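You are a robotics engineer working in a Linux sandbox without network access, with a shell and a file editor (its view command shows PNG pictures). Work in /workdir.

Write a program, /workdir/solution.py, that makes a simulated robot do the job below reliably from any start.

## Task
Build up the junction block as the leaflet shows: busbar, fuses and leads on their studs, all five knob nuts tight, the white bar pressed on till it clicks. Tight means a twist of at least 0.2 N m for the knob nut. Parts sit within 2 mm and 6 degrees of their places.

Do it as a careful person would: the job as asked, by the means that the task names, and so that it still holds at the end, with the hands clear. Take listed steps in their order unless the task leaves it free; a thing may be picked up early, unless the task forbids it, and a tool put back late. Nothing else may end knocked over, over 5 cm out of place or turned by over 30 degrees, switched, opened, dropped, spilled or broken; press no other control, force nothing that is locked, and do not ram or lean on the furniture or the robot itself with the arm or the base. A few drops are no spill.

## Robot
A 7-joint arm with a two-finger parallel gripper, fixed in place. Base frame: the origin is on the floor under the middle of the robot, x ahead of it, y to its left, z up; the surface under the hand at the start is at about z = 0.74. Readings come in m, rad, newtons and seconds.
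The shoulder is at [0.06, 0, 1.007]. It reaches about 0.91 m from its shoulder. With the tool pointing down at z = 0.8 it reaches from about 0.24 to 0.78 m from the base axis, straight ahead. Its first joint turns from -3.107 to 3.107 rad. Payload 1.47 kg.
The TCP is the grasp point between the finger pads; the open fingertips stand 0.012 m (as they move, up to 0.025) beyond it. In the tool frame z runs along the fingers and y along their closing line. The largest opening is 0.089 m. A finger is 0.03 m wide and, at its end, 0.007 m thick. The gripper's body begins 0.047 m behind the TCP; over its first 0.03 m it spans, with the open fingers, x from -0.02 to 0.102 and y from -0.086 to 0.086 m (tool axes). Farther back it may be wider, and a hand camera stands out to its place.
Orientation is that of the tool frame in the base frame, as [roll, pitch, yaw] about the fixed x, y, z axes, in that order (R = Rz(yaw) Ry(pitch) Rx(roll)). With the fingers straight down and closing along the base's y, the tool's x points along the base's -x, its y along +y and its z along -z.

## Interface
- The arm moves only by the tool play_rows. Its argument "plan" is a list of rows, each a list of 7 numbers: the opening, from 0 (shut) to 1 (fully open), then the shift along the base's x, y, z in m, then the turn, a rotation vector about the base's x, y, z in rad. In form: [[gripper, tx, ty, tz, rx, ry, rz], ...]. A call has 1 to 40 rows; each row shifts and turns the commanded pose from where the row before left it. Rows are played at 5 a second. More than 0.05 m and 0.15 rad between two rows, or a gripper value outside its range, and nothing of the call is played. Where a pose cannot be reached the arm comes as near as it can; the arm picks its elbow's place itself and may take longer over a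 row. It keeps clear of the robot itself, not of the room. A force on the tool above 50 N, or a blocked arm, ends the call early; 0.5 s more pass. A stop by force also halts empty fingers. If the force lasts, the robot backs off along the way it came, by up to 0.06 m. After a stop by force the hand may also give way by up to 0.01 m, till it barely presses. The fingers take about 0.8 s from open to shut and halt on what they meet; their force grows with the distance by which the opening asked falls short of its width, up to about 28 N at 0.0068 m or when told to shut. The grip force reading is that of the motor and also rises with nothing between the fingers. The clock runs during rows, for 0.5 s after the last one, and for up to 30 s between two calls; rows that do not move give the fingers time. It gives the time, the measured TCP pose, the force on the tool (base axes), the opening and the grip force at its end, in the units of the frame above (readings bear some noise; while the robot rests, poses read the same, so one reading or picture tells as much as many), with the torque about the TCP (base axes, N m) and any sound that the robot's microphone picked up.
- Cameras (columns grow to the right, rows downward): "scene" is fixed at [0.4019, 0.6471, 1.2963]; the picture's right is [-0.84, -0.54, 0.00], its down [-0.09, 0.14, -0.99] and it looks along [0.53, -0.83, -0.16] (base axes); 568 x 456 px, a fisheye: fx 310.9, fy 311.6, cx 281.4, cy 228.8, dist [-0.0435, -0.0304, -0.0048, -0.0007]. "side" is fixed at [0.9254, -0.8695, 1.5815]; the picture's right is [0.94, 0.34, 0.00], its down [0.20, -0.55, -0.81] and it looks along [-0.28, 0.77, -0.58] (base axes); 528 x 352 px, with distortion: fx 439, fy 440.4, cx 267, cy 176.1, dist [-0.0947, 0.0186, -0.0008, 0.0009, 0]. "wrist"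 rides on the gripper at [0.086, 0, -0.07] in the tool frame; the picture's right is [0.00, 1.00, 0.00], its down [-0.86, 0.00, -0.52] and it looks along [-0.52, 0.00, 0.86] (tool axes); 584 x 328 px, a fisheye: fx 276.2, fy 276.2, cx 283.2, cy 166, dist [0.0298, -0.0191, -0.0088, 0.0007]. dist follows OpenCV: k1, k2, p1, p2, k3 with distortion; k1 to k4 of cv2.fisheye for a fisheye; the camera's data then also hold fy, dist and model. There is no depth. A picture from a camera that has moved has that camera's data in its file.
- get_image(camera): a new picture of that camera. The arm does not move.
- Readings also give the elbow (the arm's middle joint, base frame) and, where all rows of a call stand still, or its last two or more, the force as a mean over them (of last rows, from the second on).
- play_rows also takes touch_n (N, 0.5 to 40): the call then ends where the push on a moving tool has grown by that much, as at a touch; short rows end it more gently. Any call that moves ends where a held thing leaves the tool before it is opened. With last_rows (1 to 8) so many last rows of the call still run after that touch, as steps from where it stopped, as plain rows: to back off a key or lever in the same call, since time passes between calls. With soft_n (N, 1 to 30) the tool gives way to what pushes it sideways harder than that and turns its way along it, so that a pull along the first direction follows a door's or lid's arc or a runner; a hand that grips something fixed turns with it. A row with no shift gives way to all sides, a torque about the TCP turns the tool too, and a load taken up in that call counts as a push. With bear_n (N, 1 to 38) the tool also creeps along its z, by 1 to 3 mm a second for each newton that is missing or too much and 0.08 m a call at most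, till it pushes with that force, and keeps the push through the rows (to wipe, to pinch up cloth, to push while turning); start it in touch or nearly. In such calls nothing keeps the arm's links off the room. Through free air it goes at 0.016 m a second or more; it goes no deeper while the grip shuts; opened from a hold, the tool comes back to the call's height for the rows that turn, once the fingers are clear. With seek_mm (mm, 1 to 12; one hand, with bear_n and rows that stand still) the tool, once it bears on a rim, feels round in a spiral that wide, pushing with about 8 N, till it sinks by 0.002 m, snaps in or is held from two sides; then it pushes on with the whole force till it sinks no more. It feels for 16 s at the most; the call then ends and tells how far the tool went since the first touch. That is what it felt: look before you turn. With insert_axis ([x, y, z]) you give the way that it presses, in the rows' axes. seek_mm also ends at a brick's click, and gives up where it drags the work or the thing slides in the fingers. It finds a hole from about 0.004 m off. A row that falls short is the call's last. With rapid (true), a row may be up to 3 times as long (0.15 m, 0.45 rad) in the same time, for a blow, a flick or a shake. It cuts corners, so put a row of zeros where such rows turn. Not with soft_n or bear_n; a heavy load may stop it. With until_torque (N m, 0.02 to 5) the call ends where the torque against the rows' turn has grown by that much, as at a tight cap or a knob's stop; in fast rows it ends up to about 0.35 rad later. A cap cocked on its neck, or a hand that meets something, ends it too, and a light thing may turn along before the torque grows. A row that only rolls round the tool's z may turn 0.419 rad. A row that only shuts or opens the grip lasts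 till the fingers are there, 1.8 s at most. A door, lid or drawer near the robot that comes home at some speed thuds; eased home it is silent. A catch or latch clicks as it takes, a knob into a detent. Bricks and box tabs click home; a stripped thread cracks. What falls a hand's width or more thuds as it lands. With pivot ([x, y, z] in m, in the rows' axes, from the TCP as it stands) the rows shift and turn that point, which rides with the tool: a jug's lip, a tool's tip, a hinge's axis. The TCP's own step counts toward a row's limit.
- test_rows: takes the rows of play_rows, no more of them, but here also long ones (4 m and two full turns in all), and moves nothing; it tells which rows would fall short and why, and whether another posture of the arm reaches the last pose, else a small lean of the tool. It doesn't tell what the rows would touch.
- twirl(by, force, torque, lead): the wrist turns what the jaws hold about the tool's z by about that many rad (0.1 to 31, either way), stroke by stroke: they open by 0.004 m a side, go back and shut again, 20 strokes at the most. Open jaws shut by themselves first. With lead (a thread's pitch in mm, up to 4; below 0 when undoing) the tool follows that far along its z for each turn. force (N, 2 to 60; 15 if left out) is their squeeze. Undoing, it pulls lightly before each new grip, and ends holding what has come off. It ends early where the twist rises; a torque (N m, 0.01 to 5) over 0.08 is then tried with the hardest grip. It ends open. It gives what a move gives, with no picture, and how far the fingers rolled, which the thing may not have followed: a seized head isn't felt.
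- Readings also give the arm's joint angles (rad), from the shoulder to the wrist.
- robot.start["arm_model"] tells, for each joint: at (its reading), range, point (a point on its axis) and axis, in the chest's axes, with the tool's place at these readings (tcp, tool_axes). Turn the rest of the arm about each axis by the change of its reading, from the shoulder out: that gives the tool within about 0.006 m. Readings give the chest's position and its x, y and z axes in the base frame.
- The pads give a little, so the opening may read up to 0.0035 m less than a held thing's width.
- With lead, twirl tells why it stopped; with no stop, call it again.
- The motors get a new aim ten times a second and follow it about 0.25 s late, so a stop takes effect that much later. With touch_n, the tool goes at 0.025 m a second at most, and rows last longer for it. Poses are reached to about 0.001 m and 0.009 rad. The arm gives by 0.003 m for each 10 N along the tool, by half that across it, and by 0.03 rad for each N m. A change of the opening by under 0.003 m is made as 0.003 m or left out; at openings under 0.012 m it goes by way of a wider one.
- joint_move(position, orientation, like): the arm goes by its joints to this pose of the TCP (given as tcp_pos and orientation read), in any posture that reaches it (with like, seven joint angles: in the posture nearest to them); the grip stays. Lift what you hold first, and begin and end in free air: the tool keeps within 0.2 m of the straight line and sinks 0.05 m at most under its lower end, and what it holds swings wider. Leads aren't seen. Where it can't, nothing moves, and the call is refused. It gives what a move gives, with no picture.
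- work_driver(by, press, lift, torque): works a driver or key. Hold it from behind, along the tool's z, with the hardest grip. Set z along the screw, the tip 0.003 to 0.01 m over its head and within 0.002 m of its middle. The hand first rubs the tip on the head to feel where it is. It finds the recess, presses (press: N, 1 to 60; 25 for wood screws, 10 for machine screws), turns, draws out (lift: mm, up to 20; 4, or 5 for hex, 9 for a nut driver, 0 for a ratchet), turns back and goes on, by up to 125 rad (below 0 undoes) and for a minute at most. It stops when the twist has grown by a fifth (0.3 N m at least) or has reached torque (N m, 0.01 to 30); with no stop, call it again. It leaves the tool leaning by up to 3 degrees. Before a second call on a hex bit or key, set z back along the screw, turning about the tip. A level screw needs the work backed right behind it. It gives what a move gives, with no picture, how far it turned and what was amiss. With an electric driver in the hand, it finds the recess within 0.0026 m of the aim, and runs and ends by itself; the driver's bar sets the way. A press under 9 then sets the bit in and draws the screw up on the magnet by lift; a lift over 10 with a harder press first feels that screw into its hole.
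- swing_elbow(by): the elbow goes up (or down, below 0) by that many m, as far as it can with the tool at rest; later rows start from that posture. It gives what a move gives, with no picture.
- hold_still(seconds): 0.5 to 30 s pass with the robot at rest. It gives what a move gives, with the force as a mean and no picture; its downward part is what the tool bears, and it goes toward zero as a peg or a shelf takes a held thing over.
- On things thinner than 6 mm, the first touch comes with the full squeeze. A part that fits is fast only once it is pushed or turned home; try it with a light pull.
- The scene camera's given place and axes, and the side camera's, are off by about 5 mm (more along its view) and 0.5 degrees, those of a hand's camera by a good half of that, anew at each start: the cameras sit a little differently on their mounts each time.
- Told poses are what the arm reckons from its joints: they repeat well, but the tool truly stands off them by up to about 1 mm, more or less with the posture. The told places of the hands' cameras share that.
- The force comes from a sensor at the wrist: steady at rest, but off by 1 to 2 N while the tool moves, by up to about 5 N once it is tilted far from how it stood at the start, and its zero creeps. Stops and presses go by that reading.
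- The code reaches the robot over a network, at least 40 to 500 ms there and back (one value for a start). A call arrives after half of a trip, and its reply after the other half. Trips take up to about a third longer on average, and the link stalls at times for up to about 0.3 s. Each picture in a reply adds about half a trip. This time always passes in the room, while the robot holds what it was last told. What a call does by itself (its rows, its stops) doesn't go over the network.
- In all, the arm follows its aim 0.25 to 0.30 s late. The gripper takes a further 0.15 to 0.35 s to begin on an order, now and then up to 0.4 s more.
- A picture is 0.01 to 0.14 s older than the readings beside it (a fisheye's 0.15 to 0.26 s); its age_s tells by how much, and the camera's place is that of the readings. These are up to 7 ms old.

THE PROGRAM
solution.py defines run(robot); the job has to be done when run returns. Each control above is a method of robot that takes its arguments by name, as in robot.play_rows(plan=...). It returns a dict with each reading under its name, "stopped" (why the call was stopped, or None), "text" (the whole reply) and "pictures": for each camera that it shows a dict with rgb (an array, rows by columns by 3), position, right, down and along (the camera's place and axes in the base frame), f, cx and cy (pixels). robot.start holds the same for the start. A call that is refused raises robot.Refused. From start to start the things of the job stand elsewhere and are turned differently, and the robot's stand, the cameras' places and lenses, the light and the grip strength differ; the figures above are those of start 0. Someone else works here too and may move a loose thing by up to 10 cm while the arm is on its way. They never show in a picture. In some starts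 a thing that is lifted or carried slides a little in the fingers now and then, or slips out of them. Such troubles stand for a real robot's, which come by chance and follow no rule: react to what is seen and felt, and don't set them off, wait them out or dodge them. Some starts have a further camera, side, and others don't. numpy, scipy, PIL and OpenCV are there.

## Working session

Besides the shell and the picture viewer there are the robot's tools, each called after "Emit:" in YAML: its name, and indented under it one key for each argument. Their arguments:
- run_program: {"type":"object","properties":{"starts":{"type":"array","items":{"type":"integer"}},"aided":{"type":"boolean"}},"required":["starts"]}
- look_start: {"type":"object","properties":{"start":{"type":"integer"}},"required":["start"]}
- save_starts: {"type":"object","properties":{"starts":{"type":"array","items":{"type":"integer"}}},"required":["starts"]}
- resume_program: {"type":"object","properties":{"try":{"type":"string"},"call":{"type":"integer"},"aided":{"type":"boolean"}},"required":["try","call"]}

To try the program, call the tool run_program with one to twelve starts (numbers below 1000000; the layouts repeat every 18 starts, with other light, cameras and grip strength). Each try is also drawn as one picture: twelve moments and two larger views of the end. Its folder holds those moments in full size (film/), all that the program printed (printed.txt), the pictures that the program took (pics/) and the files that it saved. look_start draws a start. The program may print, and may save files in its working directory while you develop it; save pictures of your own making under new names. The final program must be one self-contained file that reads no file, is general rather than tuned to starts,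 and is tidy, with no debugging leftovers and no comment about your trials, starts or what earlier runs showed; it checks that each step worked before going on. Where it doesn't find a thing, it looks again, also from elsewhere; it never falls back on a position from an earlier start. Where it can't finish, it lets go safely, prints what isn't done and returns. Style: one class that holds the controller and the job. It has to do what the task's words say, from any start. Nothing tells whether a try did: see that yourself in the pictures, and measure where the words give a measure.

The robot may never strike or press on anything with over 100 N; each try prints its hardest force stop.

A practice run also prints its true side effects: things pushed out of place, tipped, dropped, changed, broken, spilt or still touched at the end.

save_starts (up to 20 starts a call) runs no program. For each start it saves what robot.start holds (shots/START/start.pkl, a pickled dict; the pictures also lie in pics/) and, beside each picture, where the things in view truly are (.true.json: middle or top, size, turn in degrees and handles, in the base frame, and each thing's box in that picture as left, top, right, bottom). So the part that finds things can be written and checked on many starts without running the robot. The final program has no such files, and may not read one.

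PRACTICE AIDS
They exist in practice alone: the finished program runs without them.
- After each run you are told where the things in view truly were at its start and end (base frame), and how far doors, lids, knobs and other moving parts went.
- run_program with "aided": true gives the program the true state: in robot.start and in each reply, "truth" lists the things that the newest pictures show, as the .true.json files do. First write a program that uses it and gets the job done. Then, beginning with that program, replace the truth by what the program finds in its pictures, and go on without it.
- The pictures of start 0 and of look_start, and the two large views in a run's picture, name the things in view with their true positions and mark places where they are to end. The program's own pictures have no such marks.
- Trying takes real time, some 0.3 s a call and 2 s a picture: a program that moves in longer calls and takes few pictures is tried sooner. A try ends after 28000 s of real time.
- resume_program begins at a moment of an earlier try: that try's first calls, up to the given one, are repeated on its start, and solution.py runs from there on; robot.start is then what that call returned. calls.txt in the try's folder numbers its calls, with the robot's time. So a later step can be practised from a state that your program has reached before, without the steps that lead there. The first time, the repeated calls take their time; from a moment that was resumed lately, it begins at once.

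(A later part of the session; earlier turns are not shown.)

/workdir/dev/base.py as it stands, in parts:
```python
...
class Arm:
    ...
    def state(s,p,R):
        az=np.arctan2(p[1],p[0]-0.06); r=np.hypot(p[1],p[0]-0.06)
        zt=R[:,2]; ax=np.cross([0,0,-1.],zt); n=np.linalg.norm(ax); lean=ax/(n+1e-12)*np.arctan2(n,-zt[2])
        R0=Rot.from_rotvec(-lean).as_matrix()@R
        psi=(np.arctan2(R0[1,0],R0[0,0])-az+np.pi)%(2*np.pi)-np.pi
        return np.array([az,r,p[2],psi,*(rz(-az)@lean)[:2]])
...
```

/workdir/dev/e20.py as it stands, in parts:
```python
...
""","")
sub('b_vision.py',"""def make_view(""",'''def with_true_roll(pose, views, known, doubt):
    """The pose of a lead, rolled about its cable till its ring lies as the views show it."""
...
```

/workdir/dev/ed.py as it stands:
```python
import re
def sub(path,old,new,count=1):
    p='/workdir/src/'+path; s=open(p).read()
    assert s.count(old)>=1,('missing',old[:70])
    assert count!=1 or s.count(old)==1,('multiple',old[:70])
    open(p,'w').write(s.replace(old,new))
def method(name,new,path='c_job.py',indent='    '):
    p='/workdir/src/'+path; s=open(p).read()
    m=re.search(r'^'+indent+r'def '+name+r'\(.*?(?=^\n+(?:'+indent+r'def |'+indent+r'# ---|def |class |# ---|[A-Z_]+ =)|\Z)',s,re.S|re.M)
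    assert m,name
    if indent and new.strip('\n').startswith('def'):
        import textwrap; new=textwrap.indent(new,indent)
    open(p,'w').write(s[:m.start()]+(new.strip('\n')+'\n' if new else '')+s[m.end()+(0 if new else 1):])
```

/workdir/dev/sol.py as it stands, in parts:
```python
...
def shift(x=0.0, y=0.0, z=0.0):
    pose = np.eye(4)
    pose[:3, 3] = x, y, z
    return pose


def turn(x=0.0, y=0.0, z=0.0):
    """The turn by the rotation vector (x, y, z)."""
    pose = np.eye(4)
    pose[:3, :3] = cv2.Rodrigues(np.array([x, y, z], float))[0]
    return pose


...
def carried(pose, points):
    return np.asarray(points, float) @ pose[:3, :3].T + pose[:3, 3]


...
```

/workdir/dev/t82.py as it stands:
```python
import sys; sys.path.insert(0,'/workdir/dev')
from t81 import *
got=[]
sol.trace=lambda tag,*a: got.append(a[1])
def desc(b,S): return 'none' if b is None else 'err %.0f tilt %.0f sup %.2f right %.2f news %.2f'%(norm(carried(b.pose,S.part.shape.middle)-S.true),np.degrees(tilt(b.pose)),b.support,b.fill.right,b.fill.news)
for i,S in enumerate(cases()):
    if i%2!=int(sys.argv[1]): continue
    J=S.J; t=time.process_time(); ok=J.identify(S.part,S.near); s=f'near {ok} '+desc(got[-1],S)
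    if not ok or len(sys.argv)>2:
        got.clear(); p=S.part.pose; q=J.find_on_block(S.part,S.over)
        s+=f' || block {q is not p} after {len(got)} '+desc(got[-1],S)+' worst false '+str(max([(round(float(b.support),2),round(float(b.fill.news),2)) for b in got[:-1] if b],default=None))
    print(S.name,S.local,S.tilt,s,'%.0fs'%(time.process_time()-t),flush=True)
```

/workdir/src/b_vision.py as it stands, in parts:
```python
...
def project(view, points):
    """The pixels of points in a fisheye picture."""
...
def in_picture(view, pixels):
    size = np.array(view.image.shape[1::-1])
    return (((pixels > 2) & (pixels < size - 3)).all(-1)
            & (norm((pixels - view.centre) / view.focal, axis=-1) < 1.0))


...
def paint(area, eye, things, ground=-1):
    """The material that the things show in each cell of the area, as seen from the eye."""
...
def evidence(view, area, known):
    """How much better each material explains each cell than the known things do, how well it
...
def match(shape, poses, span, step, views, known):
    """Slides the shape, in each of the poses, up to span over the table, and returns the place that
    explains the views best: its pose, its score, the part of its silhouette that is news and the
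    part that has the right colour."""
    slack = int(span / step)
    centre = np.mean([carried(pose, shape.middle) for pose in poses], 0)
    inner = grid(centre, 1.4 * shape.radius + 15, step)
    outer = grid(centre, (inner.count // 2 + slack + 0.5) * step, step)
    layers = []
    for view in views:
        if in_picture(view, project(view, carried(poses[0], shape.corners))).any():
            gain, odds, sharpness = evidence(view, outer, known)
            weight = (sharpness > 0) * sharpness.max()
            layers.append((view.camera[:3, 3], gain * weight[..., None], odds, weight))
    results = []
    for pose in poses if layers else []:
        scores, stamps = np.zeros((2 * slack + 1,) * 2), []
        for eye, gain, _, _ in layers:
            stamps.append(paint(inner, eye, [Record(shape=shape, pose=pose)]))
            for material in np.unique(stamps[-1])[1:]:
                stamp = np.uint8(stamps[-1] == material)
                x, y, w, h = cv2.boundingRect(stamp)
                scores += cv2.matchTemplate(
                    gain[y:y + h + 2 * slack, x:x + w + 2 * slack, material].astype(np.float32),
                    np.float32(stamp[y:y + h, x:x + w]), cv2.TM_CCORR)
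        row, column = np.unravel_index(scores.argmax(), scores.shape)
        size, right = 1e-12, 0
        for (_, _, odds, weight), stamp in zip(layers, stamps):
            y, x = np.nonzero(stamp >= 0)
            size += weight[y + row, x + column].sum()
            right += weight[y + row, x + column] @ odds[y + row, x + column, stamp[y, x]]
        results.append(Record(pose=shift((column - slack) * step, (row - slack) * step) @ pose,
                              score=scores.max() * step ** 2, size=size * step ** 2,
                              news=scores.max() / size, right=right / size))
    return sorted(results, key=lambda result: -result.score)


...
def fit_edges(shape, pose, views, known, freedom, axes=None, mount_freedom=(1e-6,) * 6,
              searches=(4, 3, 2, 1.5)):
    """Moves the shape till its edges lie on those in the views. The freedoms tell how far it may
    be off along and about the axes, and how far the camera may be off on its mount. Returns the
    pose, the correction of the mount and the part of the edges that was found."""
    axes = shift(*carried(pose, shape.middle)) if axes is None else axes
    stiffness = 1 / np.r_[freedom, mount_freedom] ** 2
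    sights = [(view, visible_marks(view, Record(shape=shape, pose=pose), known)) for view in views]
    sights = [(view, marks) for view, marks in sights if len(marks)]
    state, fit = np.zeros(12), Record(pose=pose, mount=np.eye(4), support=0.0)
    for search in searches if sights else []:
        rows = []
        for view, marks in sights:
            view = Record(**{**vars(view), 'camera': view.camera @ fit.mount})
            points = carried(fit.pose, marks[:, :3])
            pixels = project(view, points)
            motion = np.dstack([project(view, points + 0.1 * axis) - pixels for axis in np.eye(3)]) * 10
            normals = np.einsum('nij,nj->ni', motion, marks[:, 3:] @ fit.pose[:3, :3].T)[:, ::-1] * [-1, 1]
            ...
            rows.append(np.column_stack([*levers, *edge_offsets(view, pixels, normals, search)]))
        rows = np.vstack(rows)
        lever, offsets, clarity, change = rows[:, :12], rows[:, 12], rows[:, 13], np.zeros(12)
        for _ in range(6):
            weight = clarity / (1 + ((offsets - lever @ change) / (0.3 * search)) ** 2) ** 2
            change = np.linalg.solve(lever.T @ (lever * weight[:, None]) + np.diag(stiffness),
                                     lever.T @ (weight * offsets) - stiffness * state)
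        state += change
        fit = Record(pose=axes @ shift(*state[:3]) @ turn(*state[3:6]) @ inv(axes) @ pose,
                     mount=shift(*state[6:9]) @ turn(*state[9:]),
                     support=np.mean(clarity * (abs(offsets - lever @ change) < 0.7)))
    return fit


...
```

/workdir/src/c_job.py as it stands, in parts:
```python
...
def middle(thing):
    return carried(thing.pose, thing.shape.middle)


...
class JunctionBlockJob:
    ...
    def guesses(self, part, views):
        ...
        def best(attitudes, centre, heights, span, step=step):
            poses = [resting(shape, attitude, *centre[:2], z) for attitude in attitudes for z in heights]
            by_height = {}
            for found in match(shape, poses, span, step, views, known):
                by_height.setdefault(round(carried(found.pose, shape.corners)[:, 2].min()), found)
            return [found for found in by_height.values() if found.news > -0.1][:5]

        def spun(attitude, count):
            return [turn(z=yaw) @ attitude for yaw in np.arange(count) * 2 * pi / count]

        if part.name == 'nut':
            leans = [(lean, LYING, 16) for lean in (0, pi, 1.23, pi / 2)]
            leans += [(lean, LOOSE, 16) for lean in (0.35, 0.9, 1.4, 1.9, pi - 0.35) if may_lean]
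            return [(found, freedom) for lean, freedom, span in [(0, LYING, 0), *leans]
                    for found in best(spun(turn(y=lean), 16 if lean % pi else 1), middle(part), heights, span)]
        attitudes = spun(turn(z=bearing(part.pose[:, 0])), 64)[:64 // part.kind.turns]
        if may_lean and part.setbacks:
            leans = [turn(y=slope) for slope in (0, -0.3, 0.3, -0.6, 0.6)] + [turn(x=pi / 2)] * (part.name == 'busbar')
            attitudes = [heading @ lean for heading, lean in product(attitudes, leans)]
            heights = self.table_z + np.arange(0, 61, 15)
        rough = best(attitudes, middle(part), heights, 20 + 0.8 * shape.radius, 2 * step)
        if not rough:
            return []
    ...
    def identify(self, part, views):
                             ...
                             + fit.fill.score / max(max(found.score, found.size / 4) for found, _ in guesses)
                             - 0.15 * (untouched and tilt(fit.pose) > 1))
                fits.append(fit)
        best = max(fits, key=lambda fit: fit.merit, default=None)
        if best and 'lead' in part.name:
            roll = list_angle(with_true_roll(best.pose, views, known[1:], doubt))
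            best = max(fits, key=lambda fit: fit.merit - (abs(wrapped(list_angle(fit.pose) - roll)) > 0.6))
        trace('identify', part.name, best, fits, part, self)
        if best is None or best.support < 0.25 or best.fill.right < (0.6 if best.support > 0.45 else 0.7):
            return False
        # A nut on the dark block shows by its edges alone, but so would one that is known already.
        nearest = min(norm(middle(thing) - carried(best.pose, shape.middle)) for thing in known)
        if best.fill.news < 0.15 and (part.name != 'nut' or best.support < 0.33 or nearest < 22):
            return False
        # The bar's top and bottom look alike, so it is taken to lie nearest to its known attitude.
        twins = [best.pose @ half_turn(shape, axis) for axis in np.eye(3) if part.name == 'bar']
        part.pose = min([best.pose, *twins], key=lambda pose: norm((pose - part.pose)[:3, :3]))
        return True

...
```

View /workdir/v/a.png

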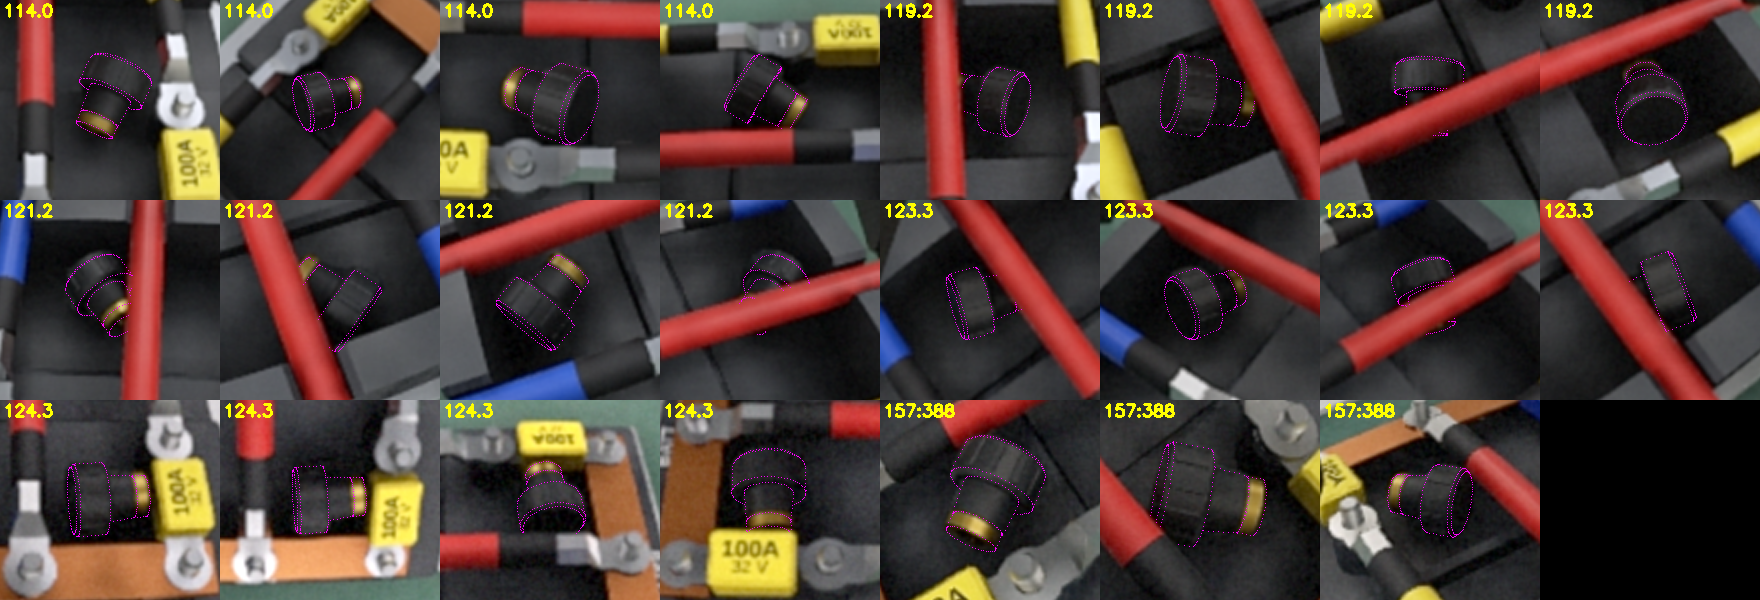

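```bash
cd /workdir && cat > /tmp/e2.py <<'EOF'
import sys; sys.path.insert(0,'/workdir/dev')
from ed import *
sub('b_vision.py','''    layers = []
    for view in views:
        if in_picture(view, project(view, carried(poses[0], shape.corners))).any():
            gain, odds, sharpness = evidence(view, outer, known)
            weight = (sharpness > 0) * sharpness.max()
            layers.append((view.camera[:3, 3], gain * weight[..., None], odds, weight))
''','''    overhead = [Record(pose=thing.pose, shape=Record(solids=[solid]))
                for thing in known for solid in thing.shape.solids
                if carried(thing.pose, solid.corners)[:, 2].min() > centre[2]]
    layers = []
    for view in views:
        if in_picture(view, project(view, carried(poses[0], shape.corners))).any():
            eye, (gain, odds, sharpness) = view.camera[:3, 3], evidence(view, outer, known)
            weight, bare = (sharpness > 0) * sharpness.max(), paint(outer, eye, overhead) < 0
            layers.append((eye, gain * (weight * bare)[..., None], odds, weight, weight * bare))
''')
sub('b_vision.py','''        for eye, gain, _, _ in layers:''','''        for eye, gain, *_ in layers:''')
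sub('b_vision.py','''        size, right = 1e-12, 0
        for (_, _, odds, weight), stamp in zip(layers, stamps):
            y, x = np.nonzero(stamp >= 0)
            size += weight[y + row, x + column].sum()
            right += weight[y + row, x + column] @ odds[y + row, x + column, stamp[y, x]]
''','''        size, bare_size, right = 1e-12, 0, 0
        for (_, _, odds, weight, bare), stamp in zip(layers, stamps):
            y, x = np.nonzero(stamp >= 0)
            cells = y + row, x + column
            size, bare_size = size + weight[cells].sum(), bare_size + bare[cells].sum()
            right += bare[cells] @ odds[(*cells, stamp[y, x])]
''')
sub('b_vision.py','''right=right / size))''','''right=right / max(bare_size, size / 2)))''')
sub('b_vision.py','''Record(pose=pose, mount=np.eye(4), support=0.0)''','''Record(pose=pose, mount=np.eye(4), support=0.0, found=0.0)''')
sub('b_vision.py','''        fit = Record(pose=axes @ shift(*state[:3]) @ turn(*state[3:6]) @ inv(axes) @ pose,
                     mount=shift(*state[6:9]) @ turn(*state[9:]),
                     support=np.mean(clarity * (abs(offsets - lever @ change) < 0.7)))
''','''        hits = clarity * (abs(offsets - lever @ change) < 0.7)
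        fit = Record(pose=axes @ shift(*state[:3]) @ turn(*state[3:6]) @ inv(axes) @ pose,
                     mount=shift(*state[6:9]) @ turn(*state[9:]),
                     support=hits.mean(), found=hits.sum() / len(views))
''')
sub('c_job.py','''16 if lean % pi else 1''','''28 if lean % pi else 1''')
sub('c_job.py','''        if best is None or best.support < 0.25 or best.fill.right < (0.6 if best.support > 0.45 else 0.7):
            return False
        # A nut on the dark block shows by its edges alone, but so would one that is known already.
        nearest = min(norm(middle(thing) - carried(best.pose, shape.middle)) for thing in known)
        if best.fill.news < 0.15 and (part.name != 'nut' or best.support < 0.33 or nearest < 22):
            return False
''','''        if best is None or best.fill.right < (0.6 if best.support > 0.45 else 0.7):
            return False
        # A nut on the dark block shows by its edges alone, but so would one that is known already.
        by_edges = part.name == 'nut' and best.support > 0.2 and best.found > 55 and all(
            norm(middle(thing) - carried(best.pose, shape.middle)) > 22 for thing in known if thing.kind)
        if not by_edges and (best.support < 0.25 or best.fill.news < 0.15):
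            return False
''')
sub('c_job.py','''for thing in known if thing.kind)''','''for thing in known[1:] if thing.kind)''')
EOF
python3 /tmp/e2.py
sed -i "s/right %.2f news %.2f'%(norm/right %.2f news %.2f found %.0f'%(norm/; s/b.fill.right,b.fill.news)$/b.fill.right,b.fill.news,b.found)/; s/(round(float(b.support),2),round(float(b.fill.news),2))/(round(float(b.found)),round(float(b.support),2),round(float(b.fill.news),2),round(norm(carried(b.pose,S.part.shape.middle)-S.true)))/" dev/t82.py
(OMP_NUM_THREADS=1 timeout 570 python3 dev/t82.py 0 > /tmp/a0 2>&1 & OMP_NUM_THREADS=1 timeout 570 python3 dev/t82.py 1 > /tmp/a1 2>&1; wait); sort /tmp/a0 /tmp/a1
```

```text
114.0 [-60.  28.  42.] 72 near False err 26 tilt 70 sup 0.09 right 0.95 news 0.04 found 22 || block True after 1 err 0 tilt 70 sup 0.26 right 0.95 news 0.06 found 76 worst false None 14s
114.1 [-25. -82.  44.] 0 near True err 1 tilt 0 sup 0.36 right 0.97 news 0.20 found 96 6s
114.3 [-1. 55. 66.] 0 near True err 1 tilt 0 sup 0.39 right 0.92 news 0.58 found 110 9s
114.4 [-1.  0. 67.] 0 near True err 1 tilt 0 sup 0.30 right 0.94 news 0.45 found 84 8s
119.2 [-98.  15.  34.] 71 near False err 24 tilt 0 sup 0.11 right 0.99 news -0.00 found 25 || block True after 15 err 2 tilt 70 sup 0.33 right 0.96 news 0.01 found 80 worst false (49, 0.18, -0.01, 22) 122s
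120.1 [  7. -18.  57.] 0 near True err 1 tilt 0 sup 0.33 right 0.95 news 0.59 found 91 8s
120.2 [-43. -22.  44.] 0 near True err 2 tilt 0 sup 0.33 right 0.96 news -0.02 found 96 6s
121.0 [-33.  24.  45.] 180 near False err 22 tilt 70 sup 0.16 right 0.91 news 0.01 found 29 || block True after 1 err 1 tilt 180 sup 0.32 right 0.83 news 0.17 found 84 worst false None 16s
121.1 [ 22. -69.  44.] 0 near True err 2 tilt 0 sup 0.35 right 0.91 news 0.29 found 99 7s
121.2 [-105.  -17.   36.] 90 near False err 64 tilt 70 sup 0.06 right 0.98 news -0.01 found 13 || block True after 1 err 3 tilt 96 sup 0.29 right 0.87 news 0.03 found 66 worst false None 15s
121.3 [-100.  -82.   37.] 0 near True err 2 tilt 0 sup 0.28 right 0.97 news 0.18 found 75 4s
122.3 [-51.  56.  69.] 0 near True err 2 tilt 0 sup 0.28 right 0.92 news 0.29 found 79 11s
123.1 [  6. -79.  45.] 0 near True err 3 tilt 0 sup 0.32 right 0.93 news 0.40 found 87 8s
123.2 [ -1. -56.  67.] 0 near True err 2 tilt 0 sup 0.28 right 0.94 news 0.48 found 78 11s
123.3 [-105.  -17.   35.] 71 near False err 27 tilt 90 sup 0.07 right 0.95 news -0.00 found 15 || block True after 10 err 2 tilt 70 sup 0.27 right 0.93 news 0.01 found 63 worst false (30, 0.13, 0.0, 60) 88s
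124.3 [-30.  28.  43.] 90 near True err 1 tilt 90 sup 0.25 right 0.92 news 0.03 found 70 9s
124.4 [  6. -22.  57.] 0 near True err 1 tilt 0 sup 0.31 right 0.95 news 0.50 found 88 8s
154:326 [-20.  24.  44.] 0 near True err 1 tilt 0 sup 0.43 right 0.96 news 0.10 found 120 7s
157:388 [-53.  25.  42.] 90 near False err 90 tilt 90 sup 0.15 right 0.86 news 0.02 found 10 || block True after 1 err 2 tilt 90 sup 0.26 right 0.94 news 0.05 found 72 worst false None 14s
160:295 [-113.  -32.   37.] 180 near False err 81 tilt 0 sup 0.12 right 0.96 news -0.01 found 20 || block True after 1 err 3 tilt 167 sup 0.25 right 0.91 news 0.28 found 57 worst false None 15s
```

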